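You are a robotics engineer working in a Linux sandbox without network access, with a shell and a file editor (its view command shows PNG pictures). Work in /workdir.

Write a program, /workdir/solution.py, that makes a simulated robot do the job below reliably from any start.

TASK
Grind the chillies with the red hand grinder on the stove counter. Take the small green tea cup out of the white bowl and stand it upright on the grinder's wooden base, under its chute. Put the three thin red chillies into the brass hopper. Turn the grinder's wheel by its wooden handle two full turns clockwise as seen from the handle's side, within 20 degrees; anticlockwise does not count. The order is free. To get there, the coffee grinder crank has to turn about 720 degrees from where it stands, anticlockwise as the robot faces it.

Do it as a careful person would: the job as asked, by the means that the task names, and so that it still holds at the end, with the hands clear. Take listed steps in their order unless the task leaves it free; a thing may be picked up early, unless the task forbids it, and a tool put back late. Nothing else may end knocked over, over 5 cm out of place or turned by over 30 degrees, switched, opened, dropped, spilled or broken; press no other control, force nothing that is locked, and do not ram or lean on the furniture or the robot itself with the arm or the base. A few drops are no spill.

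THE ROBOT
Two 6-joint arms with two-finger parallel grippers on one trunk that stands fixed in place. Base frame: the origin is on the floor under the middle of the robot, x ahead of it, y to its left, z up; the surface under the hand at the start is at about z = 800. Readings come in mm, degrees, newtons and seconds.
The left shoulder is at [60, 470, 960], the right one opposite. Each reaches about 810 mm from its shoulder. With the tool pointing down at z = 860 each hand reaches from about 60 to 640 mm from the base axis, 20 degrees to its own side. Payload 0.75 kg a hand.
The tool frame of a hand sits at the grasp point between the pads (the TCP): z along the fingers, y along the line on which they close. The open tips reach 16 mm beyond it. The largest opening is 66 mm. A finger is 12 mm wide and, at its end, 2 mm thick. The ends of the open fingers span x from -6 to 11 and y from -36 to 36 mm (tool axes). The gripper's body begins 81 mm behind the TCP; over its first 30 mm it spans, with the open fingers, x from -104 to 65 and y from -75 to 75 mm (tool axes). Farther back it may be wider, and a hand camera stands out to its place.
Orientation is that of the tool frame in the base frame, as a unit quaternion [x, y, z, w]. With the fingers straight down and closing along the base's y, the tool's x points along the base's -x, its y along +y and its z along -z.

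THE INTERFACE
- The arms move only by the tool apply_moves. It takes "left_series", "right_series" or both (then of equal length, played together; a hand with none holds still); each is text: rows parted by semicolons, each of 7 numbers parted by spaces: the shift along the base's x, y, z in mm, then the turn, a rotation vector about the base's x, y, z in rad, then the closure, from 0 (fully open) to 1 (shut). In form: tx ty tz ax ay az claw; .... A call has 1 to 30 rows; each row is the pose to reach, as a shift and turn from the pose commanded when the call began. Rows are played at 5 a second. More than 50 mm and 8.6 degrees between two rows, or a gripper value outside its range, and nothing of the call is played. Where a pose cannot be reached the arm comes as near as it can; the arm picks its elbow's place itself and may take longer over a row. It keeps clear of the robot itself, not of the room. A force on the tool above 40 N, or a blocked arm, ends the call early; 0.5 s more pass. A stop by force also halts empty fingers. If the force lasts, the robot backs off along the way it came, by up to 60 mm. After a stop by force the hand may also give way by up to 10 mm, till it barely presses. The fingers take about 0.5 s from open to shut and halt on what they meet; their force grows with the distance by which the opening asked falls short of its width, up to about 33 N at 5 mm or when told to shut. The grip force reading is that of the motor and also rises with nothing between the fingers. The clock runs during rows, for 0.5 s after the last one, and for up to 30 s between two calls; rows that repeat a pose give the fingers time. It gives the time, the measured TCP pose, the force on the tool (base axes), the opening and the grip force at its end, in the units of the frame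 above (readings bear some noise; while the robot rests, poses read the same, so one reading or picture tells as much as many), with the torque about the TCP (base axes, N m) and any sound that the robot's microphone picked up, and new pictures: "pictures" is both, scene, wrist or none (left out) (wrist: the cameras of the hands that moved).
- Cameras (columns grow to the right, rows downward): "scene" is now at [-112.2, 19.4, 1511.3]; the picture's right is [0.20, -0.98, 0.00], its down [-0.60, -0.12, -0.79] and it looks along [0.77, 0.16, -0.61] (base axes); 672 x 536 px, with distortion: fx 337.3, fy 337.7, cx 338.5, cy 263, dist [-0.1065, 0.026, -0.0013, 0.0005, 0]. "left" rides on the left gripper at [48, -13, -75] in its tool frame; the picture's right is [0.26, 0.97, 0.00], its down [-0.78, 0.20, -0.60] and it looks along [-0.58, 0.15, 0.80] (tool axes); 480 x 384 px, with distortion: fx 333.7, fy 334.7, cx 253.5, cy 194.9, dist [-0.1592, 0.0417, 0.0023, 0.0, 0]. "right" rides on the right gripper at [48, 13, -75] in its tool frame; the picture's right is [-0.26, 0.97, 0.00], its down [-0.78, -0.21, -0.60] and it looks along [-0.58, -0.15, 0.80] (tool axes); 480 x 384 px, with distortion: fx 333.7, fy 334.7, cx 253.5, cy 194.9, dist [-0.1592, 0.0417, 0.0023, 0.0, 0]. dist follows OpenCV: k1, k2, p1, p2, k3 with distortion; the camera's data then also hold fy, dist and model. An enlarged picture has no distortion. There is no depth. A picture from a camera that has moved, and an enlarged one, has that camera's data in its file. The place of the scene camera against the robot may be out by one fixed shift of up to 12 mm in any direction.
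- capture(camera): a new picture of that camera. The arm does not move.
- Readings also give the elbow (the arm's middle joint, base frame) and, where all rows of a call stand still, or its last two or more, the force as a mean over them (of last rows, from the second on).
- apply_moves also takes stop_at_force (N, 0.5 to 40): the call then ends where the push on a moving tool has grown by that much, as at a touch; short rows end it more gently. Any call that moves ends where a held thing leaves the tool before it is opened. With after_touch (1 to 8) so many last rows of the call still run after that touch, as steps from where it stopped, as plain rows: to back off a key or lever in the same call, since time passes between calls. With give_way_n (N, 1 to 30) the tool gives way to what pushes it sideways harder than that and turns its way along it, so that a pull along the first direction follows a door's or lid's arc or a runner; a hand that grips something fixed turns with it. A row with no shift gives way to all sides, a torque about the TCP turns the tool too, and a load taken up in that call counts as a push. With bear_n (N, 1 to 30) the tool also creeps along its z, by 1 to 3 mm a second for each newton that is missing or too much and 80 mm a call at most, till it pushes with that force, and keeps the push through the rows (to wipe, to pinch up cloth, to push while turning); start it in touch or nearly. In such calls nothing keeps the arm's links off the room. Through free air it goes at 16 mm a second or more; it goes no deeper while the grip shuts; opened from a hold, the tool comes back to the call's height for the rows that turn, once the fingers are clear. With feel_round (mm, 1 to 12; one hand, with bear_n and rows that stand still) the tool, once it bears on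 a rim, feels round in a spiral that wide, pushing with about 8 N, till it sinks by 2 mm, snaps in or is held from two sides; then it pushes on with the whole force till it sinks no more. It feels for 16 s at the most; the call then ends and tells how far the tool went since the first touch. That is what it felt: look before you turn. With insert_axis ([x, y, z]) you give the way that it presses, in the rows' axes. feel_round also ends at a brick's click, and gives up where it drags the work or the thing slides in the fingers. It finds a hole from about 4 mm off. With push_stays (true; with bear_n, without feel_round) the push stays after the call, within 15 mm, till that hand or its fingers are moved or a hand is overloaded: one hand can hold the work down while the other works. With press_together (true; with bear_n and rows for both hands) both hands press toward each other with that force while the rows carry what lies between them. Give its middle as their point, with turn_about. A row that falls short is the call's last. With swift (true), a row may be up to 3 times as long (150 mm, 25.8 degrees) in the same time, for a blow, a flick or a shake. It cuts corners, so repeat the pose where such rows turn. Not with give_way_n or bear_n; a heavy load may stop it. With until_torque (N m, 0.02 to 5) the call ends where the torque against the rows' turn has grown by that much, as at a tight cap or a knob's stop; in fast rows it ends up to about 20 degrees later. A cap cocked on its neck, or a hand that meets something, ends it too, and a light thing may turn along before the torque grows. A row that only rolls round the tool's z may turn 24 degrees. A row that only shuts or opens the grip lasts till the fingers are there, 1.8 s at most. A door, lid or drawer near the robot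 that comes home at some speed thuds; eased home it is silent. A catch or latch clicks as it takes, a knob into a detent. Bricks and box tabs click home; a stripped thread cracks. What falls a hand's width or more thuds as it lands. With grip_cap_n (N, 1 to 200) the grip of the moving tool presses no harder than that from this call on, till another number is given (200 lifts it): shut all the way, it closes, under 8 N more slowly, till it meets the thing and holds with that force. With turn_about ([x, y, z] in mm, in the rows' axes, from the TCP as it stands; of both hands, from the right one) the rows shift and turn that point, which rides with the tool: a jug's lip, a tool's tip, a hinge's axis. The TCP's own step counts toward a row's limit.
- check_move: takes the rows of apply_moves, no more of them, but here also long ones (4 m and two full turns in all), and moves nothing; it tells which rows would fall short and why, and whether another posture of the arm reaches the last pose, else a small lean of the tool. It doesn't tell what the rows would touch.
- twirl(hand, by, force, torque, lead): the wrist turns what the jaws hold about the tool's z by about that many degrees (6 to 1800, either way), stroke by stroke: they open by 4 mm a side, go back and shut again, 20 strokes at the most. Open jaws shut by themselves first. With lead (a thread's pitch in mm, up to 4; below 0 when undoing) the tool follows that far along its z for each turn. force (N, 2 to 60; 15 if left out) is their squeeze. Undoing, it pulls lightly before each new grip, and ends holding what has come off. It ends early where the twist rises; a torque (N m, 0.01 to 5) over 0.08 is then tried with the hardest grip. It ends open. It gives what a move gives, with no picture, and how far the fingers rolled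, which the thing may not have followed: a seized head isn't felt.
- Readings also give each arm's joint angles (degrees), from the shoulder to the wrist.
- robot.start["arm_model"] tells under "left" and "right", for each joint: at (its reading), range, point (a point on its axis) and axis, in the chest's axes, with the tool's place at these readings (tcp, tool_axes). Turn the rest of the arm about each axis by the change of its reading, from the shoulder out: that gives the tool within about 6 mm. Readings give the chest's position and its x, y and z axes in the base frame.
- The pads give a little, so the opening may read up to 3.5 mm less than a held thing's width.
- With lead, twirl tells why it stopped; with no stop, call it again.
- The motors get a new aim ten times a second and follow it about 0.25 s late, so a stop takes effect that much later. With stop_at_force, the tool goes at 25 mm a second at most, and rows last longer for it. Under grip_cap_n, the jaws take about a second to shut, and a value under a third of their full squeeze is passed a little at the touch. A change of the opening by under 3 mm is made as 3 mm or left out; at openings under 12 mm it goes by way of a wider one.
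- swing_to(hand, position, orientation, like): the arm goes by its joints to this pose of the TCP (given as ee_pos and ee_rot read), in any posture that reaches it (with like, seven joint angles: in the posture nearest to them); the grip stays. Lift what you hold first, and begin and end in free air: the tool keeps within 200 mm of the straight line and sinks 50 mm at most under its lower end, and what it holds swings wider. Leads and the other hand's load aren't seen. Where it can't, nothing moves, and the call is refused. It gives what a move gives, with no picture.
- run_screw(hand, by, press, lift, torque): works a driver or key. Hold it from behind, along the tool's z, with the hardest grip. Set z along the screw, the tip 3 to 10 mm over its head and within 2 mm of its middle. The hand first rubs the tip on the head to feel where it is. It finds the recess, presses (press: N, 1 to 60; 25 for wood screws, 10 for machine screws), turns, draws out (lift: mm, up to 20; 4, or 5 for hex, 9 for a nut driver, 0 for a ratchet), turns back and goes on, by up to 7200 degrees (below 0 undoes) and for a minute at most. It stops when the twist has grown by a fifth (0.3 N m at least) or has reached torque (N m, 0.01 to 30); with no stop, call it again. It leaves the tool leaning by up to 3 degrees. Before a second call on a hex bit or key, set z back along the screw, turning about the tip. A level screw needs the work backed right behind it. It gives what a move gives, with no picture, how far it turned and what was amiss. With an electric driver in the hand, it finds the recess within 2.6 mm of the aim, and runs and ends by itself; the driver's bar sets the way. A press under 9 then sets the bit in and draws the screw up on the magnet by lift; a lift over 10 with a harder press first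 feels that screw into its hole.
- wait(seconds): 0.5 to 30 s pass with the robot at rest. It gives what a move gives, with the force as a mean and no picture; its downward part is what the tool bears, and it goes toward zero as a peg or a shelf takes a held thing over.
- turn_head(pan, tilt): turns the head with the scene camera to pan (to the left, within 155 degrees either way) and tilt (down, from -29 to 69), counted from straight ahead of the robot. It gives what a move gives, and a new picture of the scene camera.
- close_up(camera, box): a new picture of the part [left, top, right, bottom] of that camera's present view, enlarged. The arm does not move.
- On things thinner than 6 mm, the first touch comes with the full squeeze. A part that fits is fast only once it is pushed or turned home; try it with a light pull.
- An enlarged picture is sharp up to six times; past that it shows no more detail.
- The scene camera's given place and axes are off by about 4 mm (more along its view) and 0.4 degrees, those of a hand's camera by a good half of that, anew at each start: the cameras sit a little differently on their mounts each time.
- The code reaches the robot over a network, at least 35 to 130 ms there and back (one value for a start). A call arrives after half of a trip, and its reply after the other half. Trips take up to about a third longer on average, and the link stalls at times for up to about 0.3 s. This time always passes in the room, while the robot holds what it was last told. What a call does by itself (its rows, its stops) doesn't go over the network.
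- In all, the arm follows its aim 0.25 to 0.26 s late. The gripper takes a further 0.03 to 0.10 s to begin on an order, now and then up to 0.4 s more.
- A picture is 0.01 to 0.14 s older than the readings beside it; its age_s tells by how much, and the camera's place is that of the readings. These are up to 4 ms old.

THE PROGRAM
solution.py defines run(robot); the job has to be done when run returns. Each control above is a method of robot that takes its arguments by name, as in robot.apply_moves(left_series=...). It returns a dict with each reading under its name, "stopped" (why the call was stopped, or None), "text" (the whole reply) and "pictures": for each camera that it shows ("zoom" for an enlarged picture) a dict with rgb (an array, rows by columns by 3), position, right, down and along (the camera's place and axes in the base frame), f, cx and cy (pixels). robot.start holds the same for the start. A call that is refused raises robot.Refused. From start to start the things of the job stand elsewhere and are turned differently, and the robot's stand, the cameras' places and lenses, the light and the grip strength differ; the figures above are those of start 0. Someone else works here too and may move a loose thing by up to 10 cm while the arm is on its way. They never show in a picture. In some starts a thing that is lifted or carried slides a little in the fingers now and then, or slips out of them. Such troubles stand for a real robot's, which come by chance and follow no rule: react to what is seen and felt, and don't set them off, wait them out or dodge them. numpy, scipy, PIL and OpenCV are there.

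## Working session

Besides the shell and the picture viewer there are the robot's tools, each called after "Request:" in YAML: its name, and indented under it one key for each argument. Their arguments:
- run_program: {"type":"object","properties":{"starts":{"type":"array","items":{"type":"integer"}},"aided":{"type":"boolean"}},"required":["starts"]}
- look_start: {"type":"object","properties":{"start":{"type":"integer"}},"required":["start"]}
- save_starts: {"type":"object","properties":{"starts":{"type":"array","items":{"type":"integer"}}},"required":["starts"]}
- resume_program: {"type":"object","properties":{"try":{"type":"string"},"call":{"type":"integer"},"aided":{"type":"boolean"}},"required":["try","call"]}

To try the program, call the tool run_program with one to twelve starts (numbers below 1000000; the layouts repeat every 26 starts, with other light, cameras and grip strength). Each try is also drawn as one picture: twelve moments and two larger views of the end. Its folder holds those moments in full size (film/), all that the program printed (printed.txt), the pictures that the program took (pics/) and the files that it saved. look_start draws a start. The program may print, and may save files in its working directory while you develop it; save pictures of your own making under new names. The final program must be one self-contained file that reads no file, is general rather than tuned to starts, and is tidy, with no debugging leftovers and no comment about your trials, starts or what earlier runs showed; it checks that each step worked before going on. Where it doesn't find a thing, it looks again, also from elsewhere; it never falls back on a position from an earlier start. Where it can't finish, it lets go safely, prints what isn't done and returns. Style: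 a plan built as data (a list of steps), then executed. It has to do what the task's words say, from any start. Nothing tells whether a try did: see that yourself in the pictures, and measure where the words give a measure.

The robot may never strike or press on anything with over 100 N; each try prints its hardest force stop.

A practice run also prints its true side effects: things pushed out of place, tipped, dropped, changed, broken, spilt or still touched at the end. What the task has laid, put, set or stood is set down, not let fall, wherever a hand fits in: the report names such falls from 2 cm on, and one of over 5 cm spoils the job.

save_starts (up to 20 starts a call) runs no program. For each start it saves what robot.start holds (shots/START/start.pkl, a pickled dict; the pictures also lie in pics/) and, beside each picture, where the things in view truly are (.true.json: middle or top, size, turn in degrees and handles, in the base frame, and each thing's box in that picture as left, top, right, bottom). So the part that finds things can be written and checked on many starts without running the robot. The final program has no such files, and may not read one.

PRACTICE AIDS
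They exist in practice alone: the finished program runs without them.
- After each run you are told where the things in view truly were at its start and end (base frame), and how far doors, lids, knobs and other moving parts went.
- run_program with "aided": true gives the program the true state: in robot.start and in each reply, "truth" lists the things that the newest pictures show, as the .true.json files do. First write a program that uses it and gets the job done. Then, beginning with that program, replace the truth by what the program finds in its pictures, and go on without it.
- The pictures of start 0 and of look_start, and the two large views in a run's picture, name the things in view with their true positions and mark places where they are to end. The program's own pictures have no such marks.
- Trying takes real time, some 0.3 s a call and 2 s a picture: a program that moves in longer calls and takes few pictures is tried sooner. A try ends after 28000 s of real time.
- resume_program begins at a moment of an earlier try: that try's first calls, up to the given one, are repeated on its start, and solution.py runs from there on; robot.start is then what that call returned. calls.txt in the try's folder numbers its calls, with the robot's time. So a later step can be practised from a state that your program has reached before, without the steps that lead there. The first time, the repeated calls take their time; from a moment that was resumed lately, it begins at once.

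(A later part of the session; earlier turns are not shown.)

```bash
cd /workdir; cat dev/d_loose.py dev/e_arm.py
```

```text
def crank_angle(view, grinder, near=0.0, within=180.0):
    """The wheel's angle in a picture, from its wooden handle and its spokes, or None if they are hidden."""
    red, _, wood = grinder_colours(view)
    angles = near + np.arange(-within, within + 0.1, 1.0)
    eye = grinder.local(view.position)
    xs, rs = np.array([76.0, 86, 96, 106, 116, 122]), np.array([9.5, 11.5, 11.5, 11.5, 11.0, 9.0])
    core = grinder.crank(angles[:, None], xs)
    side = np.cross(core - eye, [1, 0, 0])
    side *= rs[:, None] / norm(side)[..., None]
    steps = np.arange(8, 300, 4.0)[:, None]

    def seen(points):
        sight = (eye - points) / norm(eye - points)[..., None]
        p = points[..., None, :] + steps * sight[..., None, :]
        free = np.minimum(grinder.to_frame(p), grinder.to_wheel(p, False)).min(-1) > 1
        return free & view.inside(view.project(grinder.world(points)))

    def value(image, points):
        return view.sample(image, view.project(grinder.world(points)))

    def evidence(image, inner, outer):
        """Colour inside a part that is missing just beside it."""
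        return ((value(image, inner) - value(image, outer)) * (seen(inner) & seen(outer))).sum(1)

    score = sum(evidence(wood, core + k * a * side, core + k * b * side)
                for k in (1, -1) for a, b in ((0.75, 1.25), (0.3, 1.7)))
    for spoke, half in ((0, 7.0), (72, 4.5), (144, 4.5), (216, 4.5), (288, 4.5)):
        out = (grinder.crank(angles + spoke, grinder.HUB[0]) - grinder.HUB)[:, None] / grinder.CRANK
        core = grinder.HUB + out * np.array([32.0, 48, 64])[:, None]
        side = np.cross(core - eye, out)
        side /= norm(side)[..., None]
        score = score + sum(evidence(red, core + k * 0.5 * half * side, core + k * (half + 4) * side) for k in (1, -1))
    score = ndimage.gaussian_filter1d(score, 1.0)
    best = int(score.argmax())
    rivals = score[np.abs(wrap(angles - angles[best])) > 20]
    if score[best] < 6 or (len(rivals) and score[best] < rivals.max() + 2) or best in (0, len(angles) - 1):
        return None
    return angles[best] + peak(score[best - 1:best + 2])


# ---------------------------------------------------------------- cup, bowl and chillies

class Cup:
    """The tea cup: the middle of its foot, and its axis."""

    WALL = [(19.0, 0.0), (24.0, 8.0), (28.5, 24.0), (30.0, 45.0)]
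    RADIUS, HEIGHT = WALL[-1]

    def __init__(self, foot, axis=UP):
        self.foot, self.axis = np.array(foot, float), np.array(axis, float)

    @property
    def middle(self):
        return self.foot + self.axis * self.HEIGHT / 2

    @property
    def upright(self):
        return self.axis[2] > 0.96

    def hoops(self, count=36):
        axes = Rotation.align_vectors([self.axis], [UP])[0].as_matrix()
        return self.foot + np.vstack([ring(UP * z, r, count) for r, z in self.WALL]) @ axes.T

    def distance(self, points):
        d = points - self.middle
        along = d @ self.axis
        return to_block(norm(d - along[..., None] * self.axis) - self.RADIUS, np.abs(along) - self.HEIGHT / 2)


def cup_colour(view):
    """Which pixels have the cup's grey green."""
    hue, sat, val = tint(view)
    green = (hue > 85) & (hue < 175) & (sat > 0.085) & (sat < 0.6) & (val > 0.15)
    return cv2.morphologyEx(green.astype(np.uint8), cv2.MORPH_OPEN, np.ones((3, 3), np.uint8))


def cup_fit(view, green, hidden, guess, free):
    """Fits the cup's outline to the edge of its green patch.

    free is the spread allowed for its place and for its lean; gives the cup and the share of its patch explained."""
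    contour = max(cv2.findContours(green, cv2.RETR_EXTERNAL, cv2.CHAIN_APPROX_NONE)[0], key=len)[:, 0]
    contour = contour[view.inside(contour, 2) & (hidden[contour[:, 1], contour[:, 0]] == 0)]
    contour = contour[::1 + len(contour) // 150].astype(float)
    scale = view.focal[0] / norm(guess.middle - view.position)
    if len(contour) < 20:
        return guess, 0.0

    def cup(n):
        axis = rotmat(np.radians(n[3:])) @ guess.axis
        return Cup(guess.middle + n[:3] - axis * Cup.HEIGHT / 2, axis)

    def hull(n):
        return cv2.convexHull(view.project(cup(n).hoops()).astype(np.float32))[:, 0].astype(float)

    def misfit(n):
        corners = hull(n)
        edges = np.roll(corners, -1, 0) - corners
        normal = edges[:, ::-1] * (1, -1) / (norm(edges)[:, None] + 1e-9)
        out = ((contour[:, None] - corners) * normal).sum(-1).max(1) + 0.4
        return np.r_[np.where(out > 0, out, -np.log1p(np.abs(out))) * min(1.0, 2 / scale), n / free]

    n = np.zeros(6)
    for softness in (6.0, 0.8):
        n = least_squares(misfit, n, loss="cauchy", f_scale=softness, diff_step=None, jac=slopes(misfit),
                          max_nfev=25).x
    drawn = cv2.fillConvexPoly(np.zeros_like(green), np.int32(np.round(hull(n))), 1) > 0
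    either = (drawn & (hidden == 0)) | (green > 0)
    return cup(n), (drawn & (green > 0)).sum() / max(either.sum(), 1)


def slopes(function, step=0.15):
    """Coarse differences, for functions that are slightly rough."""
    return lambda n: np.stack([(function(n + d) - function(n - d)) / (2 * step) for d in step * np.eye(len(n))], -1)


def patches(mask, least):
    """The connected patches of a mask that have at least so many pixels, the largest first."""
    count, labels, stats, _ = cv2.connectedComponentsWithStats(mask.astype(np.uint8))
    for i in 1 + np.argsort(-stats[1:, cv2.CC_STAT_AREA])[:12]:
        if stats[i, cv2.CC_STAT_AREA] >= least:
            yield (labels == i).astype(np.uint8)


def pixels_of(mask):
    return np.argwhere(mask)[:, ::-1].astype(float)


class Bowl:
    """The white bowl."""

    RADIUS, HEIGHT, FLOOR = 85.0, 72.0, 14.0
    SHAPE = Lathe([(0, 0), (36, 0), (37, 10), (55, 25), (73, 48), (86, 72), (81, 72), (65, 48), (46, 26),
                   (28, 14), (0, 14)])

    def __init__(self, centre):
        self.centre = np.array([centre[0], centre[1], COUNTER])

    def distance(self, points):
        return self.SHAPE(points - self.centre)

    def hoops(self):
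        return np.vstack([ring(self.centre + UP * z, r, 24) for r, z in ((37, 0), (60, 28), (86, 72))])


def fit_bowl(view, near, hidden):
    """The bowl whose rim is seen around that place, or None."""
    def outline(n, check=True):
        lines = ring_line(np.r_[n, COUNTER + Bowl.HEIGHT], Bowl.RADIUS, 60)
        return lines, view.sample(hidden, view.project(lines[None, :, :3]))[0] == 0

    scale = view.focal[0] / norm(near - view.position)
    windows = [int(np.clip(w * scale, 3, 26)) for w in (16, 8, 3)]
    n, share = fit_edges(view, outline, near[:2], np.array([30.0, 30.0]), windows, shade=1.0)
    inner = view.project(ring(np.r_[n, COUNTER + 60], 62, 40)[None])
    _, sat, val = tint(view)
    white = view.sample(np.float32((val > 0.95) & (sat < 0.14)), inner)[view.inside(inner)]
    return Bowl(n) if share > 0.3 and len(white) and white.mean() > 0.2 else None


class Chilli:
    """A chilli that lies on the counter: its middle, and the way from its thick end to its tip."""

    LENGTH = 60.0

    def __init__(self, middle, way, whole=True):
        self.middle, self.way, self.whole = np.array(middle, float), np.array(way, float), whole

    def distance(self, points):
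        return to_segment(points, self.middle - 25 * self.way, self.middle + 25 * self.way) - 5


def chilli_colour(view):
    hue, sat, val = tint(view)
    return (np.abs(hue) < 14) & (sat > 0.55) & (val > 0.3)


def find_chillies(view, hidden):
    """The chillies that lie on the counter in this view; one that is partly hidden is marked so."""
    red, found = chilli_colour(view), []
    _, sat, val = tint(view)
    stone = (sat < 0.4) & (val > 0.2)
    count, labels, stats, _ = cv2.connectedComponentsWithStats((red & (hidden == 0)).astype(np.uint8))
    for i in 1 + np.flatnonzero(stats[1:, cv2.CC_STAT_AREA] >= 10):
        patch = (labels == i).astype(np.uint8)
        pixels = pixels_of(patch)
        spots = view.on_level(pixels, COUNTER + 4.5)
        away = spots.mean(0) - view.position
        if norm(away) > 4 * -away[2] or np.ptp(spots, axis=0).max() > 85:
            continue
        scale = view.focal[0] / norm(away)
        way = np.linalg.svd(spots - spots.mean(0), full_matrices=False)[2][0]
        across = np.cross(UP, way)
        along = (spots - spots.mean(0)) @ way
        length = np.ptp(along)
        width = 4 * ((spots @ across).std()) * -away[2] / np.hypot(away[2], away @ across)
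        size = 2 * int(2 + 3 * scale) + 1
        border = cv2.dilate(patch, np.ones((size, size), np.uint8)) > cv2.dilate(patch, np.ones((3, 3), np.uint8))
        whole = not (border & (hidden > 0)).any() and view.inside(pixels, 2).all()
        border &= hidden == 0
        if not (46 if whole else 14) < length < 80 or not 3.5 < width < 13 + 2 / scale or stone[border].mean() < 0.8:
            continue
        ends = spots.mean(0) + np.outer([along.min(), along.max()], way)
        bulk = (norm(spots - view.position) / norm(away)) ** 3
        if np.average(along, weights=bulk) > (along.min() + along.max()) / 2:
            way, ends = -way, ends[::-1]
        blunt = 4.5 * abs(away @ way) / -away[2]
        found.append(Chilli(ends.mean(0) + 0.35 * blunt * way, way, whole))
    return found


def red_lids(view, hidden):
    """The places of the tall jars and bottles, known by their bright red tops and bodies."""
    hue, sat, val = tint(view)
    red = cv2.morphologyEx(np.uint8((np.abs(hue) < 13) & (sat > 0.6) & (val > 0.5) & (hidden == 0)),
                           cv2.MORPH_OPEN, np.ones((3, 3), np.uint8))
    found = []
    for patch in patches(red, 60):
        pixels = pixels_of(patch)
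        spots = view.on_level(pixels, COUNTER + 227)
        if not 55 < np.ptp(spots, axis=0).max() < 150 or np.linalg.svd(spots - spots.mean(0))[1][1] ** 2 < 64 * len(spots):
            continue

        def outline(n, check=True):
            top, low = (ring_line(np.r_[n, COUNTER + z], 48.0, 32) for z in (227, 204))
            far = (top[:, :2] - n) @ (n - view.position[:2]) > 0
            lines = np.vstack([top, low])
            return lines, np.r_[far, ~far] & (view.sample(hidden, view.project(lines[None, :, :3]))[0] == 0)

        n, share = fit_edges(view, outline, spots.mean(0)[:2], np.array([40.0, 40.0]), (10, 8, 4, 3), shade=0.05)
        if share > 0.55:
            found.append(np.r_[n, COUNTER])
    return found


# ---------------------------------------------------------------- the arms

OPENING = 66.0
LOW = np.array([-175.0, -104, 2, -175, -105, -175])
HIGH = np.array([175.0, 70, 178, 175, 126, 175])
UPPER_ARM, FOREARM, HAND = np.array([60.0, 0, 300]), 300.0, 200.0
STRETCH = 598.0


class Kinematics:
    """One arm's geometry, with the errors that its camera has shown so far."""

    SPREAD = np.r_[[9.0] * 3, 1.0, 1.0, 1.2, 2.5, 1.5, 2.5, [1.5] * 3, [0.25] * 3]

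    def __init__(self, hand, start):
        model = start["arm_model"][hand]
        self.hand = hand
        self.sign = np.sign(model["axis"][0][2])
        self.shoulder = np.add(start["chest position"], model["point"][1])
        self.errors = np.zeros(15)
        self.sightings = []
        self.nudge = np.zeros(3)

    def chain(self, q):
        """TCP, tool axes, elbow, wrist and forearm axes of the ideal arm."""
        q = np.asarray(q, float)
        upper = turn(2, self.sign * q[..., 0]) @ turn(1, q[..., 1])
        elbow = self.shoulder + upper @ UPPER_ARM
        fore = upper @ turn(1, q[..., 2]) @ turn(2, self.sign * q[..., 3])
        wrist = elbow + FOREARM * fore[..., 2]
        tool = fore @ turn(1, q[..., 4]) @ turn(2, self.sign * q[..., 5])
        return wrist + HAND * tool[..., 2], tool, elbow, wrist, fore

    def links(self, q):
        """The same for the real arm, when its motors read q."""
        tcp, tool, elbow, wrist, fore = self.chain(q + self.errors[3:9])
        shift = self.errors[:3] + self.nudge
        return tcp + shift, tool, elbow + shift, wrist + shift, fore

    def pose(self, q):
        return self.links(q)[:2]

    def solve(self, tcp, tool, flip):
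        """Motor angles for true poses, with the wrist bent one way or the other, and their room to spare."""
        w = tcp - self.errors[:3] - self.nudge - HAND * tool[..., 2] - self.shoulder
        span, upper = norm(w), norm(UPPER_ARM)
        lean = np.degrees(np.arctan2(UPPER_ARM[0], UPPER_ARM[2]))

        def corner(a, b, opposite):
            return np.degrees(np.arccos(np.clip((a * a + b * b - opposite ** 2) / (2 * a * b), -1, 1)))

        shoulder = np.degrees(np.arctan2(norm(w[..., :2]), w[..., 2])) - corner(span, upper, FOREARM) - lean
        elbow = 180 - corner(upper, FOREARM, span) + lean
        m = np.swapaxes(turn(2, bearing(w)) @ turn(1, shoulder + elbow), -1, -2) @ tool
        q = np.stack([self.sign * bearing(w), shoulder, elbow,
                      self.sign * np.degrees(np.arctan2(flip * m[..., 1, 2], flip * m[..., 0, 2])),
                      flip * np.degrees(np.arccos(np.clip(m[..., 2, 2], -1, 1))),
                      self.sign * np.degrees(np.arctan2(flip * m[..., 2, 1], -flip * m[..., 2, 0]))], -1)
        q = q - self.errors[3:9]
        return q, np.minimum(np.minimum(q - LOW, HIGH - q).min(-1), STRETCH - span)

    def nearest(self, tcp, tool, like):
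        """The motor angles for one true pose that differ least from like."""
        options = [self.solve(tcp, tool, flip)[0] for flip in (1, -1)]
        return min(options, key=lambda q: np.abs(q - like).sum())

    def camera(self, q, mount, errors):
        """Where the hand's camera is with these errors, from its drawn place on the tool."""
        tcp, tool = self.chain(q + errors[3:9])[:2]
        return (tcp + errors[:3] + tool @ (mount[0] + errors[9:12]),
                mount[1] @ (tool @ rotmat(np.radians(errors[12:]))).T)

    def learn(self, q, mount, view, covariance):
        """Takes in one sighting of the camera's true place, and fits the errors to all of them."""
        slack = np.diag([0.9 ** 2] * 3 + [0.15 ** 2] * 3)
        weight = np.linalg.cholesky(np.linalg.inv(covariance + slack)).T
        self.sightings.append((q, mount, view.position, view.axes, weight))

        def gap(sighting, errors):
            position, axes = self.camera(*sighting[:2], errors)
            return np.r_[sighting[2] - position, np.degrees(rotvec(sighting[3].T @ axes))]

        def misfit(errors):
            return np.concatenate([s[4] @ gap(s, errors) for s in self.sightings[-40:]] + [errors / self.SPREAD])

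        self.errors = least_squares(misfit, self.errors, loss="soft_l1", f_scale=2.0, max_nfev=8).x
        rest = slack @ np.linalg.solve(covariance + slack, gap(self.sightings[-1], self.errors))
        tcp = self.chain(q + self.errors[3:9])[0] + self.errors[:3]
        self.nudge = np.clip(rest[:3] + np.cross(np.radians(rest[3:]), tcp - view.position), -3, 3)

    def lag(self, q):
        """How far each joint ends from its command, after moving up and after moving down."""
        tcp, _, _, wrist, _ = self.chain(q)
        lever = (norm((tcp - self.shoulder)[:2]) + norm((wrist - self.shoulder)[:2])) / 2
        return (np.array([-0.18, 0.002 * lever - 0.65, -0.17, -0.2, -0.15, -0.25]),
                np.array([0.18, 0.004 * lever + 0.55, 0.68, 0.2, 0.28, 0.25]))


class Arm(Kinematics):
    """Moves one arm so that it truly gets where it is sent."""

    def __init__(self, robot, hand):
        super().__init__(hand, robot.start)
        self.robot = robot
        self.take(robot.start)
        self.command, self.claw, self.cap = None, 0.0, None

    def take(self, reply):
        """Reads the arm's state from a reply; the TCP's reading is finer than the joints'."""
        self.reply = reply
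        self.read_pose = (np.array(reply[self.hand + "_ee_pos"], float),
                          Rotation.from_quat(reply[self.hand + "_ee_rot"]).as_matrix())
        joints = np.delete(np.array(reply[self.hand + "_joint angles"], float), 2)

        def misfit(q):
            tcp, tool = self.chain(q)[:2]
            return np.r_[tcp - self.read_pose[0], 200 * rotvec(tool @ self.read_pose[1].T), 0.3 * (q - joints)]

        self.q = least_squares(misfit, joints, max_nfev=6).x
        self.width = reply[self.hand + "_width"]
        self.force = np.array(reply[self.hand + "_force"], float)

    @property
    def tcp(self):
        return self.pose(self.q)[0]

    @property
    def tool(self):
        return self.pose(self.q)[1]

    def swing(self, q):
        """Goes to q joint by joint; this also tells anew what pose is commanded."""
        tcp, tool = self.chain(q)[:2]
        try:
            self.take(self.robot.swing_to(hand=self.hand, position=tcp.tolist(), like=np.insert(q, 2, 0).tolist(),
                                          orientation=Rotation.from_matrix(tool).as_quat().tolist()))
        except self.robot.Refused as refusal:
            raise Trouble(f"the {self.hand} arm cannot swing there: {refusal}")
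        self.command = None if self.reply["stopped"] else q

    def hold_still(self):
        if self.command is None:
            self.swing(self.q + 0 - np.mean(self.lag(self.q), axis=0))
        if self.command is None:
            raise Trouble(f"the {self.hand} arm is blocked")

    def play(self, commands, claws=None, **options):
        """Plays joint commands as rows, in as many calls as it takes."""
        self.hold_still()
        claws = [self.claw] * len(commands) if claws is None else claws
        for first in range(0, len(commands), 30):
            part = np.array(commands[first:first + 30])
            (p0, r0), (p, r) = self.chain(self.command)[:2], self.chain(part)[:2]
            rows = np.c_[p - p0, rotvec(r @ r0.T), claws[first:first + 30]]
            series = ";".join(" ".join(f"{v:.5f}" for v in row) for row in rows)
            self.take(self.robot.apply_moves(**{self.hand + "_series": series}, pictures="none", **options))
            self.command, self.claw = part[-1], rows[-1, 6]
            if self.reply["stopped"]:
                self.command = None
                raise Trouble(f"the {self.hand} arm was stopped: {self.reply['stopped']}")

    def steps(self, path, stride):
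        """Cuts a path of joint angles into steps in which no part of the hand goes farther than stride."""
        fine = [path[0]]
        for a, b in zip(path, path[1:]):
            fine += list(np.linspace(a, b, 2 + int(2 * np.abs(b - a).max()))[1:])
        fine = np.array(fine)
        tcp, tool, _, wrist, _ = self.chain(fine)
        spin = norm(rotvec(tool[1:] @ tool[:-1].transpose(0, 2, 1)))
        length = np.max([norm(np.diff(tcp, axis=0)), norm(np.diff(wrist, axis=0)), 200 * spin,
                         3 * np.abs(np.diff(fine, axis=0)).max(1)], axis=0)
        gone = np.r_[0, np.cumsum(length + 1e-6)]
        at = np.linspace(0, gone[-1], 2 + int(gone[-1] / stride))[1:]
        return np.stack([np.interp(at, gone, joint) for joint in fine.T], -1)

    def leads(self, goals, dead=0.03):
        """The commands that bring the sticky joints along these goals."""
        self.hold_still()
        commands, at, lead = [], self.q, self.command - self.q
        for goal in goals:
            up, down = self.lag(goal)
            lead = np.where(goal - at > dead, -up, np.where(goal - at < -dead, -down, lead))
            at = np.where(np.abs(goal - at) > dead, goal, at)
            commands.append(np.clip(at + lead, LOW + 0.3, HIGH - 0.3))
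        return commands

    def follow(self, path, stride=20.0, **options):
        """Goes along a path of joint angles. A nearly straight wrist is passed joint by joint."""
        goals = self.steps([self.q, *path], stride)
        straight = np.abs(goals[:, 4]) < 7
        for part in np.split(np.arange(len(goals)), np.flatnonzero(np.diff(straight)) + 1):
            if straight[part[0]] and np.ptp(np.vstack([self.q, goals[part]])[:, 3]) + 20 * (stride > 15) > 15:
                for i in [*part[2:-1:3], part[-1]]:
                    self.swing(self.leads(goals[i:i + 1])[0])
            else:
                self.play(self.leads(goals[part]), **options)

    def line(self, tcp, tool=None):
        """Joint angles along the straight way to a true pose."""
        p0, r0 = self.pose(self.q)
        spin = np.zeros(3) if tool is None else rotvec(tool @ r0.T)
        path = [self.q]
        for t in np.linspace(0, 1, 2 + int(max(norm(tcp - p0), 200 * norm(spin)) / 8))[1:]:
            path.append(self.nearest(p0 + t * (tcp - p0), rotmat(t * spin) @ r0, path[-1]))
        return path[1:]

    def settle(self, tcp, tool, within=1.0, tries=5):
        """Corrects what the joints' friction has left over."""
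        goal = self.nearest(tcp, tool, self.q)
        for _ in range(tries):
            if norm(self.tcp - tcp) < within:
                break
            self.hold_still()
            error, lag = goal - self.q, self.q - self.command
            up, down = self.lag(goal)
            lag = np.where(error > 0, np.minimum(lag, up), np.maximum(lag, down))
            command = np.where(np.abs(error) > 0.05, goal - lag, self.command)
            self.play([(self.command + command) / 2, command])

    def go(self, tcp, tool=None, stride=10.0, within=None):
        tool = self.tool if tool is None else tool
        self.follow(self.line(tcp, tool), stride)
        if within:
            self.settle(tcp, tool, within)

    def grip(self, width, cap=200.0, rows=3):
        """Brings the fingers to that opening, pressing no harder than cap; gives the opening reached."""
        self.hold_still()
        claws = np.linspace(self.claw, 1 - width / OPENING, rows + 1)[1:].tolist()
        claws += claws[-1:] * 2
        self.play([self.command] * len(claws), claws, grip_cap_n=cap)
        return self.width

    def look(self, counter):
        """A picture of the hand's camera, placed as well as is known; the arm learns from it."""
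        view = View(self.robot.capture(camera=self.hand)["pictures"][self.hand])
        tcp, tool = self.read_pose
        mount = ((view.position - tcp) @ tool, view.axes @ tool)
        view.position, view.axes = self.camera(self.q, mount, self.errors)
        covariance = counter.locate(view, 45 if len(self.sightings) < 3 else 20)
        if covariance is not None:
            self.learn(self.q, mount, view, covariance)
        view.position, view.axes = self.camera(self.q, mount, self.errors)
        view.position = view.position + self.nudge
        view.located = covariance is not None
        return view
```

```bash
cd /workdir; cat dev/f_world.py dev/load.py; cat t7.py t8.py
```

```text
# ---------------------------------------------------------------- what is in the way

def hand_balls(hand, width):
    """Balls (x, y, z, radius in tool axes) that cover the fingers, and those that cover the rest of the hand."""
    fingers = [(x, side * (width / 2 + y), z, r) for side in (1, -1) for xs, y, z, r in (
        ((-1, 7), 1.2, 14.5, 1.6), ((-2.5, 8), 3.5, 6, 3.2), ((-5, 8), 6.5, -6, 5.2), ((-8, 10), 10.5, -20, 7.5),
        ((-12, 13), 14, -35, 10), ((-15, 16), 16, -51, 12), ((-9, 10), 16, -66, 12)) for x in xs]
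    lens = 14 if hand == "right" else -14
    body = [(x, y, -85, 15) for x in (-8, 9) for y in (-64, -43, -21, 0, 21, 43, 64)]
    body += [(-25, y, -90, 14) for y in (-28, 0, 28)] + [(17, y, -90, 11) for y in (-28, 0, 28)]
    body += [(-18, 0, -114, 26), (0, 0, -114, 27), (0, 0, -152, 35), (0, 0, -195, 38), (-50, 0, -123, 15)]
    body += [(x, y, z, 17) for x, z in ((-93, -112), (-74, -121)) for y in (-10, 10)]
    body += [(52, lens, -81, 13), (33, lens, -86, 8)]
    return np.array(fingers, float), np.array(body, float)


def arm_balls(links):
    """Balls along the forearm and the upper arm's end, as centres and radii."""
    _, _, elbow, wrist, fore = links
    own = np.array([(-10, 0, -35), (-12, 0, -78), (0, 0, -125), (0, 0, -170), (0, 0, -215), (0, 0, -258), (0, 0, -300)])
    return wrist[..., None, :] + own @ np.swapaxes(fore, -1, -2), np.array([42.0, 44, 33, 30, 30, 36, 48])


def placed(balls, tcp, tool):
    return tcp[..., None, :] + balls[:, :3] @ np.swapaxes(tool, -1, -2)


def body_balls(arm):
    """The whole arm as it stands, as centres and radii."""
    links = arm.links(arm.q)
    hand = np.vstack(hand_balls(arm.hand, arm.width))
    fore, radii = arm_balls(links)
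    upper = np.linspace(arm.shoulder - 100 * UP, arm.shoulder, 3), np.linspace(arm.shoulder, links[2], 9)
    return (np.vstack([placed(hand, *links[:2]), fore, *upper]), np.r_[hand[:, 3], radii, [85] * 3, [50] * 9])


def arm_shadow(view, arms):
    """Which pixels of the scene camera's view the arms cover."""
    mask = np.zeros(view.rgb.shape[:2], np.uint8)
    for arm in arms:
        centres, radii = body_balls(arm)
        depth = (centres - view.position) @ view.axes[2]
        for pixel, radius, d in zip(view.project(centres), radii, depth):
            if d > 60:
                cv2.circle(mask, tuple(map(int, pixel)), int((1.15 * radius + 12) * view.focal[0] / d), 1, -1)
    return mask


def grinder_shadow(view, grinder, margin=4.0, board=True):
    """Which pixels of a view the grinder covers, its wheel counted as spoked."""
    mask = np.zeros(view.rgb.shape[:2], np.uint8)

    def cover(points):
        points = grinder.world(points)
        points = points[(points - view.position) @ view.axes[2] > 15]
        if len(points) > 2:
            cv2.fillConvexPoly(mask, cv2.convexHull(np.int32(view.project(points)))[:, 0], 1)

    def rod(a, b, radius):
        cover(np.vstack([ring(end, radius + margin, 8, axis) for end in (a, b) for axis in range(3)]))

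    outline = grinder.BODY + [grinder.THROAT, grinder.RIM]
    for pair in zip(outline, outline[1:]):
        cover(np.vstack([ring(grinder.COLUMN + UP * z, r + margin, 24) for r, z in pair]))
    if board:
        cover(np.array(grid([-1, 1], [-1, 1], [0, 1])).T * (grinder.BASE + margin / 2))
    rim = ring(grinder.HUB, grinder.CRANK, 24, axis=0)
    for a, b in zip(rim, np.roll(rim, 1, 0)):
        rod(a, b, 7.5)
    for a, b in zip(grinder.CHUTE, grinder.CHUTE[1:]):
        rod(a, b, 13.5)
    for spoke in range(0, 360, 72):
        rod(grinder.HUB, grinder.crank(grinder.angle + spoke, grinder.HUB[0]), 6 if spoke else 10)
    rod(grinder.COLUMN + UP * grinder.HUB[2], grinder.HUB, 14)
    rod(grinder.crank(grinder.angle, 66), grinder.crank(grinder.angle, 120), 11.5)
    return mask


class Clutter:
    """Distance to whatever else stands on the counter.

    All that is not bare stone counts as a block, the higher the farther it lies from bare stone."""

    CELL, LEVELS = 4, np.arange(0, 420, 6.0)

    def __init__(self, counter, eye, hidden):
        self.corner = counter.corner
        k = self.CELL
        small = cv2.resize(counter.rgb, None, fx=1 / k, fy=1 / k, interpolation=cv2.INTER_AREA).astype(float) + 2
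        rough = ndimage.median_filter(np.abs(counter.grain[::2, ::2]), 11)[::k // 2, ::k // 2]
        seen = (ndimage.minimum_filter(counter.known[::k, ::k], 3) > 0) & ~hidden
        grey = seen & (small.max(-1) < 1.6 * small.min(-1)) & (small.min(-1) > 45) & (rough > 0.025)
        tone = small / np.median(small[grey], axis=0)
        smooth = ndimage.binary_opening(rough < 0.33 * np.median(rough[grey]), iterations=2)
        other = (tone.max(-1) < 0.3) | (tone.max(-1) > 1.7 * tone.min(-1))
        taken = ndimage.binary_opening(other, iterations=2) | ndimage.binary_dilation(smooth & seen, iterations=3)
        white = tone.min(-1) > 1.55 * ndimage.median_filter(np.where(grey, tone.min(-1), 1), 21)
        self.bare = ndimage.binary_opening(seen & ~taken & ~ndimage.binary_dilation(white), iterations=6)
        spots = level_grid(self.corner + k / 2, seen.shape, k)
        self.find_edge(spots, eye)
        behind = seen & (self.depth(spots) > 60)
        taken = ndimage.binary_closing(np.pad(taken & behind, 4, "edge"), iterations=3)[4:-4, 4:-4]
        taken |= self.squared_off(spots, ndimage.binary_opening(tone.max(-1) < 0.3, iterations=2) & behind)
        raised = eye + (spots - eye) * (eye[2] - COUNTER) / (eye[2] - COUNTER - 35)
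        cells = ((raised[..., :2] - self.corner) / k - 0.5).astype(np.float32)
        self.build(cv2.remap(np.uint8(taken), cells[..., 0], cells[..., 1], cv2.INTER_NEAREST,
                             borderMode=cv2.BORDER_REPLICATE) > 0)

    def squared_off(self, spots, dark):
        """The black hob as a full rectangle, even where a corner of it is hidden."""
        hob = next(patches(dark, 1200), None)
        if hob is None:
            return False
        depth, along = self.depth(spots), spots[..., :2] @ (self.inward[::-1] * (1, -1))
        front = np.percentile(depth[hob > 0], 0.5)
        left, right = np.percentile(along[(hob > 0) & (depth < front + 130)], [0.3, 99.7])
        return (depth > front) & (along > left) & (along < right)

    def build(self, taken):
        k = self.CELL
        self.height = taken * np.minimum(62 + 0.3 * k * ndimage.distance_transform_edt(taken), 200)
        self.table = np.full(taken.shape + self.LEVELS.shape, 500, np.float32)
        for top in range(62, 201, 9):
            if (self.height >= top).any():
                flat = k * (ndimage.distance_transform_edt(self.height < top) - 0.5)
                gap = np.hypot(np.maximum(flat, 0)[..., None], np.maximum(self.LEVELS - top - 4, 0))
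                self.table = np.minimum(self.table, gap.astype(np.float32))

    def find_edge(self, spots, eye):
        """The counter's front edge: the longest side of the bare stone that faces the robot."""
        labels, _ = ndimage.label(self.bare)
        stone = spots[labels == 1 + np.bincount(labels.ravel())[1:].argmax()][:, :2]
        corners = cv2.approxPolyDP(cv2.convexHull(stone.astype(np.float32)), 12, True)[:, 0].astype(float)
        edges = np.roll(corners, -1, 0) - corners
        inward = edges[:, ::-1] * (-1, 1) / norm(edges)[:, None]
        inward *= np.sign(((stone.mean(0) - corners) * inward).sum(1))[:, None]
        side = (norm(edges) * (((corners - eye[:2]) * inward).sum(1) > 100)).argmax()
        self.edge, self.inward = corners[side], inward[side]

    def depth(self, points):
        """How far points lie behind the counter's front edge."""
        return (points[..., :2] - self.edge) @ self.inward

    def distance(self, points):
        cell = np.clip(((points[..., :2] - self.corner) / self.CELL).astype(int), 0, self.table.shape[0] - 1)
        level = np.clip(((points[..., 2] - COUNTER) / 6).astype(int), 0, len(self.LEVELS) - 1)
        return self.table[cell[..., 1], cell[..., 0], level]


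class World:
    """All that the arms must keep clear of."""

    BACK = 520.0
    DECK = np.array([175.0, 630.0, 840.0])

    def __init__(self, grinder, clutter, arms):
        self.grinder, self.clutter, self.arms = grinder, clutter, arms
        self.bowl, self.cup, self.jars, self.chillies = None, None, [], []

    def distance(self, points, without=()):
        """Distance of points to the nearest thing; without names those that may be touched."""
        gaps = [self.clutter.distance(points), self.BACK - self.clutter.depth(points),
                to_block(points[..., 0] - self.DECK[0], np.abs(points[..., 1]) - self.DECK[1],
                         points[..., 2] - self.DECK[2]),
                to_block(norm(points[..., :2] + (190, 0)) - 190, points[..., 2] - 2000)]
        gaps += [to_drum(points, jar, 50, COUNTER + 227) for jar in self.jars]
        if "counter" not in without:
            gaps.append(points[..., 2] - COUNTER)
        if "grinder" not in without:
            gaps.append(self.grinder.distance(points, "handle" not in without))
        if self.bowl and "bowl" not in without:
            gaps.append(self.bowl.distance(points))
        if self.cup and "cup" not in without:
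            gaps.append(self.cup.distance(points))
        return np.min(gaps, axis=0)

    def own_room(self, arm, links, hand):
        """How far the hand's body is from its own arm, and the arm from the other one."""
        _, _, elbow, wrist, _ = links
        rear = hand[..., -7:, :]
        down = (elbow - wrist) / FOREARM
        along = np.clip(((rear - wrist[..., None, :]) * down[..., None, :]).sum(-1), 30, FOREARM)
        gaps = [(norm(rear - wrist[..., None, :] - along[..., None] * down[..., None, :]) - 52).min(-1),
                (to_segment(hand, arm.shoulder - 120 * UP, arm.shoulder + 60 * UP) - 120).min(-1)]
        for other in self.arms:
            if other is not arm:
                tcp, _, other_elbow, other_wrist, _ = other.links(other.q)
                for a, b, radius in ((tcp, other_wrist, 135), (other_wrist, other_elbow, 80),
                                     (other_elbow, other.shoulder, 90)):
                    gaps.append(to_segment(hand[..., ::3, :], a, b).min(-1) - radius)
        return np.min(gaps, axis=0) + 15

    def clearance(self, arm, q, width, fingers_may=(), load=None, load_may=(), body_may=()):
        """The least distance between the arm at these joint angles and anything else."""
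        links = arm.links(q)
        fingers, body = hand_balls(arm.hand, width)
        fore, radii = arm_balls(links)
        hand = placed(body, *links[:2])
        gaps = [(self.distance(placed(fingers, *links[:2]), fingers_may) - fingers[:, 3]).min(-1),
                (self.distance(hand, body_may) - body[:, 3]).min(-1),
                (self.distance(fore, body_may) - radii).min(-1) - 6, self.own_room(arm, links, hand)]
        if load is not None:
            gaps.append((self.distance(placed(load, *links[:2]), load_may) - load[:, 3]).min(-1))
        return np.min(gaps, axis=0)

    def route(self, arm, goal, width, load=None, steady=False, wide=28.0):
        """Joint angles that lead the arm to goal with room to spare. steady keeps a load level."""
        ends = np.array([arm.q, goal])
        tcps, tools = arm.pose(ends)
        snug = np.minimum(self.clearance(arm, ends, width, load=load), wide)
        level = tools[0][2]

        def free(q):
            tcp, tool = arm.pose(q)
            near = norm(tcp[:, None] - tcps) + 60 * norm(tool[:, None, :, 0] - tools[:, :, 0])
            need = np.minimum((snug - 1.5 - 0.15 * np.abs(snug) + 0.16 * near).min(1), wide)
            good = (self.clearance(arm, q, width, load=load) > need) & (tcp[:, 2] < COUNTER + 520)
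            return good & (tool[:, 2] @ level > 0.9) if steady else good

        def passable(a, b):
            return free(arm.steps([a, b], 14.0)).all()

        if passable(*ends):
            return [goal]
        chance = np.random.default_rng(0)
        for count, spread in ((260, 1.0), (700, 1.8)):
            t = np.clip(chance.uniform(-0.35, 1.35, count), 0, 1)[:, None]
            size = spread * chance.uniform(0.15, 1, (count, 1))
            tcp = tcps[0] + t * (tcps[1] - tcps[0]) + size * chance.normal((0, 0, 80), (90, 90, 70), (count, 3))
            if steady:
                side = np.cross(UP, tools[:, :, 1].T.T)
                heading = wrap(bearing(side[1]) - bearing(side[0])) * t[:, 0] + size[:, 0] * chance.normal(0, 25, count)
                tool = turn(2, heading) @ tools[0]
            else:
                tool = rotmat(size * chance.normal(0, 0.25, (count, 3))) @ arm.pose(ends[0] + t * (ends[1] - ends[0]))[1]
            tcp -= tool[:, :, 2] * chance.uniform(0, 50, (count, 1))
            q, spare = (np.concatenate(v) for v in zip(*(arm.solve(tcp, tool, flip) for flip in (1, -1))))
            q = q[spare > 1]
            nodes = np.vstack([ends, q[free(q)]])
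            path = shortest_way(nodes, passable)
            if path is not None:
                return path
        raise Trouble(f"there is no free way for the {arm.hand} arm")


def shortest_way(nodes, passable):
    """The shortest chain of passable legs from the first set of joint angles to the second, or None."""
    cost = norm((nodes[:, None] - nodes) * (1.0, 1.0, 0.8, 0.4, 0.5, 0.3))
    cost += 0.004 * cost ** 2 + 6
    checked = {}
    for _ in range(500):
        length, before = dijkstra(cost, indices=0, return_predecessors=True)
        if length[1] > 1e5:
            return None
        chain = [1]
        while chain[-1]:
            chain.append(before[chain[-1]])
        for a, b in zip(chain, chain[1:]):
            if (a, b) not in checked:
                checked[a, b] = checked[b, a] = passable(nodes[a], nodes[b])
            if not checked[a, b]:
                cost[a, b] = cost[b, a] = 1e6
                break
        else:
            return list(nodes[chain[-2::-1]])
    return None

import sys,time,pickle,json,glob,os
for _f in sorted(glob.glob('/workdir/dev/[a-z]_*.py')): exec(compile(open(_f).read(),_f,'exec'))
np.set_printoptions(precision=1,suppress=True,linewidth=200)
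def shot(s):
    d=pickle.load(open(f'/workdir/shots/{s}/start.pkl','rb'))
    return d,json.load(open(f'/workdir/shots/{s}/pics/000_scene.true.json'))['things']
def draw(v,pts,col=(0,255,0),k=2,im=None):
    if im is None: im=cv2.resize(v.rgb[:,:,::-1],None,fx=k,fy=k,interpolation=cv2.INTER_CUBIC)
    for u in v.project(pts): cv2.circle(im,tuple(int(a) for a in ((u+.5)*k-.5)*16),20,col,-1,cv2.LINE_AA,4)
    return im
class FA(Arm):
    def __init__(s,h,st,q=None):
        Kinematics.__init__(s,h,st);s.q=np.delete(np.array(st[h+'_joint angles']),2) if q is None else q;s.width=66
def synth(s):
    st,T=shot(s);tg=[x for x in T if x['name']=='coffee grinder'][0]
    cup=np.array([x for x in T if x['name']=='tea cup'][0]['centre'][:2]+[800.]) if s!=20 else np.array([286,1035,800.])
    A=turn(2,90 if s==20 else 0);g=Grinder(*tg['centre'][:2],tg['yaw'])
    C=Clutter.__new__(Clutter);C.corner=np.round(g.origin[:2])-620;C.inward=A[:2,0];C.edge=(cup+A@[-357,0,0])[:2]
    p=(level_grid(C.corner+2,(310,310),4)-cup)@A
    C.build(((p[...,0]>-75)&(p[...,1]>405))|(norm(p[...,:2]-(30,-200))<114)|(norm(p[...,:2]-(25,-399))<45))
    arms=[FA('right',st),FA('left',st,np.array([0,-19.3,90.8,0,108.9,0]))]
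    W=World(g,C,arms);W.bowl=Bowl(cup);W.cup=Cup(cup+14*UP);W.jars=[cup+A@[55,294,0]]
    W.chillies=[Chilli(x['centre'],turn(2,x['yaw'])[:,0]) for x in T if x['name']=='chilli']
    return W
exec(open('dev/load.py').read())
ims=[]
class FA(Kinematics):
    def __init__(s,h,st,q=None):
        super().__init__(h,st);s.q=np.delete(np.array(st[h+'_joint angles']),2) if q is None else q;s.width=66
for s in (0,1,9,19,20,23):
    st,r,Z=pickle.load(open(f'runs/009_start{s}/data.pkl','rb'));t=time.time()
    wide=View(r['pictures']['scene'])
    g=spot_grinder(wide);g,dz,sh=fit_grinder(View(Z[0]),g,10)
    M=CounterMap(g.origin);arms=[FA('right',st),FA('left',st,np.array([-5,30,50,0,100,0.]) if s==20 else None)]
    wide.position=wide.position+UP*dz;V=[]
    for z in Z:
        v=View(z);v.position=v.position+UP*dz;M.add(v);V.append(v)
    hid=lambda v:arm_shadow(v,arms)|grinder_shadow(v,g)
    ang=crank_angle(V[0],g)
    off=g.origin[:2]-[x for x in shot(s)[1] if x['name']=='coffee grinder'][0]['centre'][:2]
    ch=[c for v in V for c in find_chillies(v,hid(v))]
    lids=red_lids(wide,hid(wide))
    print(s,'angle',ang,'lids',[l[:2]-off for l in lids]);print('  ',[(str(c.middle[:2]-off),round(bearing(c.way)),c.whole) for c in ch])
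    cup=None;bowl=None
    for v in V:
        for p in patches(cup_colour(v),80):
            spot=v.on_level(pixels_of(p),840).mean(0)
            c,sc=cup_fit(v,p,hid(v),Cup([*spot[:2],814]),np.array([50,50,.01,.01,.01,.01]))
            if sc>.5:
                b=fit_bowl(v,c.foot,hid(v));print('   cup',c.foot-[*off,0],'%.2f'%sc,b and b.centre[:2]-off);cup=c;bowl=b or bowl
    H=hid(wide)
    if bowl: cv2.fillConvexPoly(H,cv2.convexHull(np.int32(wide.project(bowl.hoops())))[:,0],1)
    H=cv2.dilate(H,np.ones((5,5),np.uint8))
    px=wide.project(level_grid(M.corner+2,(310,310),4))
    C=Clutter(M,wide.position,wide.sample(H,px)>0)
    print('   edge',C.edge,C.inward,time.time()-t)
    a=cv2.resize(M.rgb[:,:,::-1],(620,620),interpolation=cv2.INTER_AREA)
    hh=cv2.resize(C.height,(620,620));a[...,1]=np.where(hh>0,np.clip(hh*1.2+60,0,255),a[...,1]);a[...,0]=np.where(cv2.resize(np.uint8(C.bare),(620,620))>0,200,a[...,0])
    ims.append(cv2.resize(a[::-1],(500,500)))
cv2.imwrite('m0.png',np.vstack([np.hstack(ims[:3]),np.hstack(ims[3:])]))
exec(open('dev/load.py').read())
for s in range(26):
    W=synth(s);g=W.grinder;W.cup=Cup(g.world(g.CUP_SPOT));t=time.time();out=[]
    skew,side,xg,psi,phi=grid([-30,-15,0,15,30,45,60,75,90],[0,180],[100,116],np.arange(0,360,10),np.arange(0,360,15))
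    R=g.axes@turn(0,psi)@pointing(180,skew,side);p=g.world(g.crank(phi,xg))
    for arm in W.arms:
        best=np.full(24,-99.)
        for flip in (1,-1):
            q,sp=arm.solve(p,R,flip);ok=sp>0
            if ok.any(): np.maximum.at(best,(phi[ok]//15).astype(int),W.clearance(arm,q[ok],30,fingers_may=('handle',),body_may=('handle',)))
        out.append(''.join('.' if b<-50 else '-' if b<0 else '%d'%min(9,b//2) for b in best))
    print('%2d yaw %4d R %s L %s %.1f'%(s,g.yaw,*out,time.time()-t))
```

```bash
cd /workdir; cat dev/explore5.py dev/explore6.py; ls runs; python3 -c "
import json;d=json.load(open('shots/0/pics/000_scene.true.json'))
for t in d['things']: print({k:v for k,v in t.items() if k!='box'})"; python3 t7.py
```

```text
import pickle
def zoom(robot,wide,point,half):
    u,v=wide.project(point);k=half*wide.focal[0]/norm(point-wide.position)
    return View(robot.close_up(camera='scene',box=[int(max(0,u-1.25*k)),int(max(0,v-k)),int(min(672,u+1.25*k)),int(min(536,v+k))])['pictures']['zoom'])
def run(robot):
    np.set_printoptions(precision=1,suppress=True,linewidth=200)
    wide=View(robot.start['pictures']['scene']);g=spot_grinder(wide)
    g,dz,sh=fit_grinder(zoom(robot,wide,g.origin+130*UP,210),g,10)
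    def Z(p,h):
        v=zoom(robot,wide,p,h);v.position=v.position+UP*dz;return v
    M=CounterMap(g.origin)
    for x in (400,620):
        for y in (-380,-100): M.add(Z(np.array([x,y,800.]),150))
    a=Arm(robot,'right');log=[]
    for p,hd,tl,ro in [([400,-350,950],0,0,0),([400,-280,920],30,15,70),([420,-280,930],70,30,-30)]:
        R=pointing(hd,tl,ro);a.follow([a.nearest(np.array(p,float),R,a.q)]);a.look(M);print(a.errors,a.nudge)
    H=lambda ang,x=104:g.world(g.crank(ang,x))
    RR=lambda ang,r0:g.axes@turn(0,-ang)@g.axes.T@pointing(90,90,r0)
    def rep(tag,t):
        l=g.local(a.tcp)-g.HUB
        f=a.force@g.axes;tan=np.array([0,np.sin(np.radians(t)),np.cos(np.radians(t))])
        print(tag,t,'ang %.1f r %.1f x %.1f ft %.1f'%(np.degrees(np.arctan2(l[2],-l[1])),norm(l[1:]),l[0]+56,f@tan),f,a.width,a.q-a.command)
    for width,cap,t0,r0 in ((66,200,0,-60),(0,200,0,-60),(28,200,120,-120+30)):
        if width==66:
            x=150
        else: x=104
        a.follow([a.nearest(H(t0,170),RR(t0,r0),a.q)]);a.look(M)
        a.go(H(t0,x),RR(t0,r0),within=1);a.grip(width,cap);rep('grip',t0)
        for k in range(4):
            path=[a.q]
            for t in t0+np.arange(k*30+5,k*30+31,5): path.append(a.nearest(H(t,x),RR(t,r0),path[-1]))
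            a.follow(path[1:],8);rep(width,t)
        a.grip(66);a.go(H(t,170))
        log.append(Z(g.origin+130*UP,210).rgb)
    cv2.imwrite('log.png',np.hstack(log)[:,:,::-1])
import pickle
def run(robot):
    wide=View(robot.start['pictures']['scene']);g=spot_grinder(wide)
    d=g.origin-wide.position
    r=robot.turn_head(pan=float(bearing(d)),tilt=float(np.degrees(np.arctan2(-d[2]-60,norm(d[:2])))))
    wide=View(r['pictures']['scene'])
    if g.origin[1]>600:
        a=Arm(robot,'left');a.follow([np.array([-5,30,50,0,100,0.])])
    def box(u,v,w):
        h=0.8*w;u=np.clip(u,w,671-w);v=np.clip(v,h,535-h)
        return robot.close_up(camera='scene',box=[int(u-w),int(v-h),int(u+w),int(v+h)])['pictures']['zoom']
    u,v=wide.project(g.origin+130*UP);out=[box(u,v,240*wide.focal[0]/norm(d))]
    u,v=wide.project(g.origin);w=250*wide.focal[0]/norm(d)
    for j in (-0.75,0.65):
        for i in (-1.85,0,1.85): out.append(box(u+i*w,v+j*w,w))
    pickle.dump((robot.start,r,out),open('data.pkl','wb'))
003_start0
003_start4
003_start9
004_start10
004_start4
005_start4
006_start4
006_start9
007_start4
008_start4
009_start0
009_start1
009_start19
009_start20
009_start23
009_start9
{'name': 'tea cup', 'centre': [635.0, -86.0, 837.0], 'size': [60.0, 60.0, 45.0], 'yaw': -90.0, 'tilt': 0, 'foot_top_z': [814.0, 859.0]}
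{'name': 'coffee grinder chute', 'top': [518.0, 111.0, 818.0], 'size': [80.0, 80.0], 'yaw': -2.0}
{'name': 'chilli', 'centre': [376.0, -113.0, 805.0], 'size': [60.0, 10.0, 10.0], 'yaw': -116.0, 'tilt': 0, 'foot_top_z': [800.0, 810.0]}
{'name': 'coffee grinder', 'centre': [520.0, 163.0, 936.0], 'size': [140.0, 200.0, 271.0], 'yaw': -2.0, 'tilt': 0, 'foot_top_z': [800.0, 1071.0]}
{'name': 'chilli', 'centre': [383.0, 240.0, 805.0], 'size': [60.0, 10.0, 10.0], 'yaw': -110.0, 'tilt': 0, 'foot_top_z': [800.0, 810.0]}
{'name': 'chilli', 'centre': [376.0, -177.0, 805.0], 'size': [60.0, 10.0, 10.0], 'yaw': -12.0, 'tilt': 0, 'foot_top_z': [800.0, 810.0]}
{'name': 'coffee grinder crank', 'centre': [580.0, 178.0, 962.0], 'handles': [[614.0, 105.0, 962.0]], 'moves': 'turns', 'axis': [1.0, -0.03, 0.0], 'pivot': [565.0, 192.0, 962.0], 'now': 0.1, 'shut_open': [0.0, 360.0]}
{'name': 'hob right zone button', 'centre': [600.0, 490.0, 860.0], 'handles': [[600.0, 490.0, 861.0]], 'moves': 'slides', 'axis': [0.0, 0.0, -1.0], 'now': -0.0, 'shut_open': [0.0, 2.0]}
{'name': 'annatto oil bottle', 'centre': [660.0, -485.0, 918.0], 'size': [76.0, 76.0, 235.0], 'yaw': -90.0, 'tilt': 0, 'foot_top_z': [800.0, 1035.0]}
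{'name': 'hob plus button', 'centre': [600.0, 620.0, 860.0], 'handles': [[600.0, 620.0, 861.0]], 'moves': 'slides', 'axis': [0.0, 0.0, -1.0], 'now': -0.0, 'shut_open': [0.0, 2.0]}
0 angle -1.2796727418899536 lids [array([685.7, 208.5])]
   [('[385.3 248.1]', -110, np.False_), ('[259.9 773.2]', 92, False), ('[382.5 240.4]', -111, np.True_), ('[ 374.  -114.1]', -116, np.True_), ('[ 373.7 -179. ]', -12, np.True_)]
   cup [642.  -89.7 814. ] 0.78 [631.8 -88.7]
   edge [252. 543.] [ 1. -0.] 5.085592985153198
1 angle None lids [array([687.1, 209.7])]
   [('[513.4 367.8]', -74, np.True_), ('[ 500.4 -115.9]', 93, np.False_), ('[508.7 384.2]', -78, np.False_), ('[513.2 367.5]', -75, np.True_), ('[ 500.5 -122.4]', 93, np.False_), ('[ 501.  -130.6]', 94, np.False_), ('[ 467.6 -278.5]', 136, np.True_), ('[ 500.2 -130.2]', 95, np.False_), ('[ 468.  -278.4]', 136, np.True_)]
   cup [1172.9 -801.5  814. ] 0.53 None
   cup [634.  -83.6 814. ] 0.87 [631.2 -86.5]
   cup [1349.  -599.2  814. ] 0.55 None
   edge [259. 101.] [ 1.  -0.1] 5.89238166809082
9 angle 0.12643025815486908 lids [array([787. , 111.2])]
   [('[ 559.8 -291.9]', -73, np.False_), ('[636.6 200.3]', -4, np.True_), ('[636.9 200.3]', -4, np.False_), ('[ 559.9 -292.7]', -73, np.True_), ('[ 585.6 -363.4]', -128, np.True_), ('[ 563.  -303.6]', -72, np.False_)]
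   cup [ 742.3 -181.5  814. ] 0.57 [ 734.6 -185.8]
   cup [ 723.  -173.2  814. ] 0.64 [ 734.3 -185.8]
   cup [1277.6 -928.8  814. ] 0.61 None
   edge [374.  54.] [0.6 0.8] 5.085713148117065
19 angle None lids [array([692.1, 210.7])]
   [('[997.3  67.5]', -104, np.False_), ('[518.3 347.6]', 150, False), ('[497.2 -38.9]', -61, np.True_), ('[255.3 749.3]', 84, False), ('[518.4 347.4]', 151, False), ('[497.  -38.7]', -61, np.True_), ('[1149.6 -703.4]', -17, np.False_), ('[505.4 -54.2]', -60, np.False_), ('[256.1 750.9]', 83, False), ('[497.3 -38.6]', -61, np.True_), ('[505.9 -54.2]', -60, np.False_), ('[ 445.7 -212.3]', -71, np.True_)]
   cup [635.6 -93.  814. ] 0.60 [636.8 -87. ]
   cup [647.2 -89.1 814. ] 0.77 [638.1 -88.3]
   edge [282. 754.] [ 1.  -0.1] 5.27862286567688
20 angle -0.2857363522052765 lids [array([ -10.3, 1092.7])]
   [('[228.2 882.7]', 85, np.True_), ('[ -3.2 784.4]', -40, np.False_), ('[228.2 882.9]', 85, np.True_), ('[227.3 870.6]', 85, np.False_), ('[  1.9 778.6]', 135, np.True_)]
   cup [ 285.4 1038.8  814. ] 0.56 [ 288.1 1036.4]
   cup [ 742.6 1452.4  814. ] 0.53 None
   cup [ 835.8 1330.8  814. ] 0.53 [ 854.8 1339.7]
   edge [-465.  676.] [0.1 1. ] 5.217174053192139
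23 angle 3.332790493965149 lids [array([643.4, 162.1])]
   [('[ 373.7 -109.4]', -97, np.False_), ('[ 373.4 -118.1]', -92, np.False_), ('[ 373.9 -110. ]', -97, np.True_), ('[ 372.4 -122.2]', -98, np.False_), ('[ 319.1 -275.5]', -10, np.True_)]
   edge [232.   6.] [ 1.  -0.1] 5.721780776977539
```

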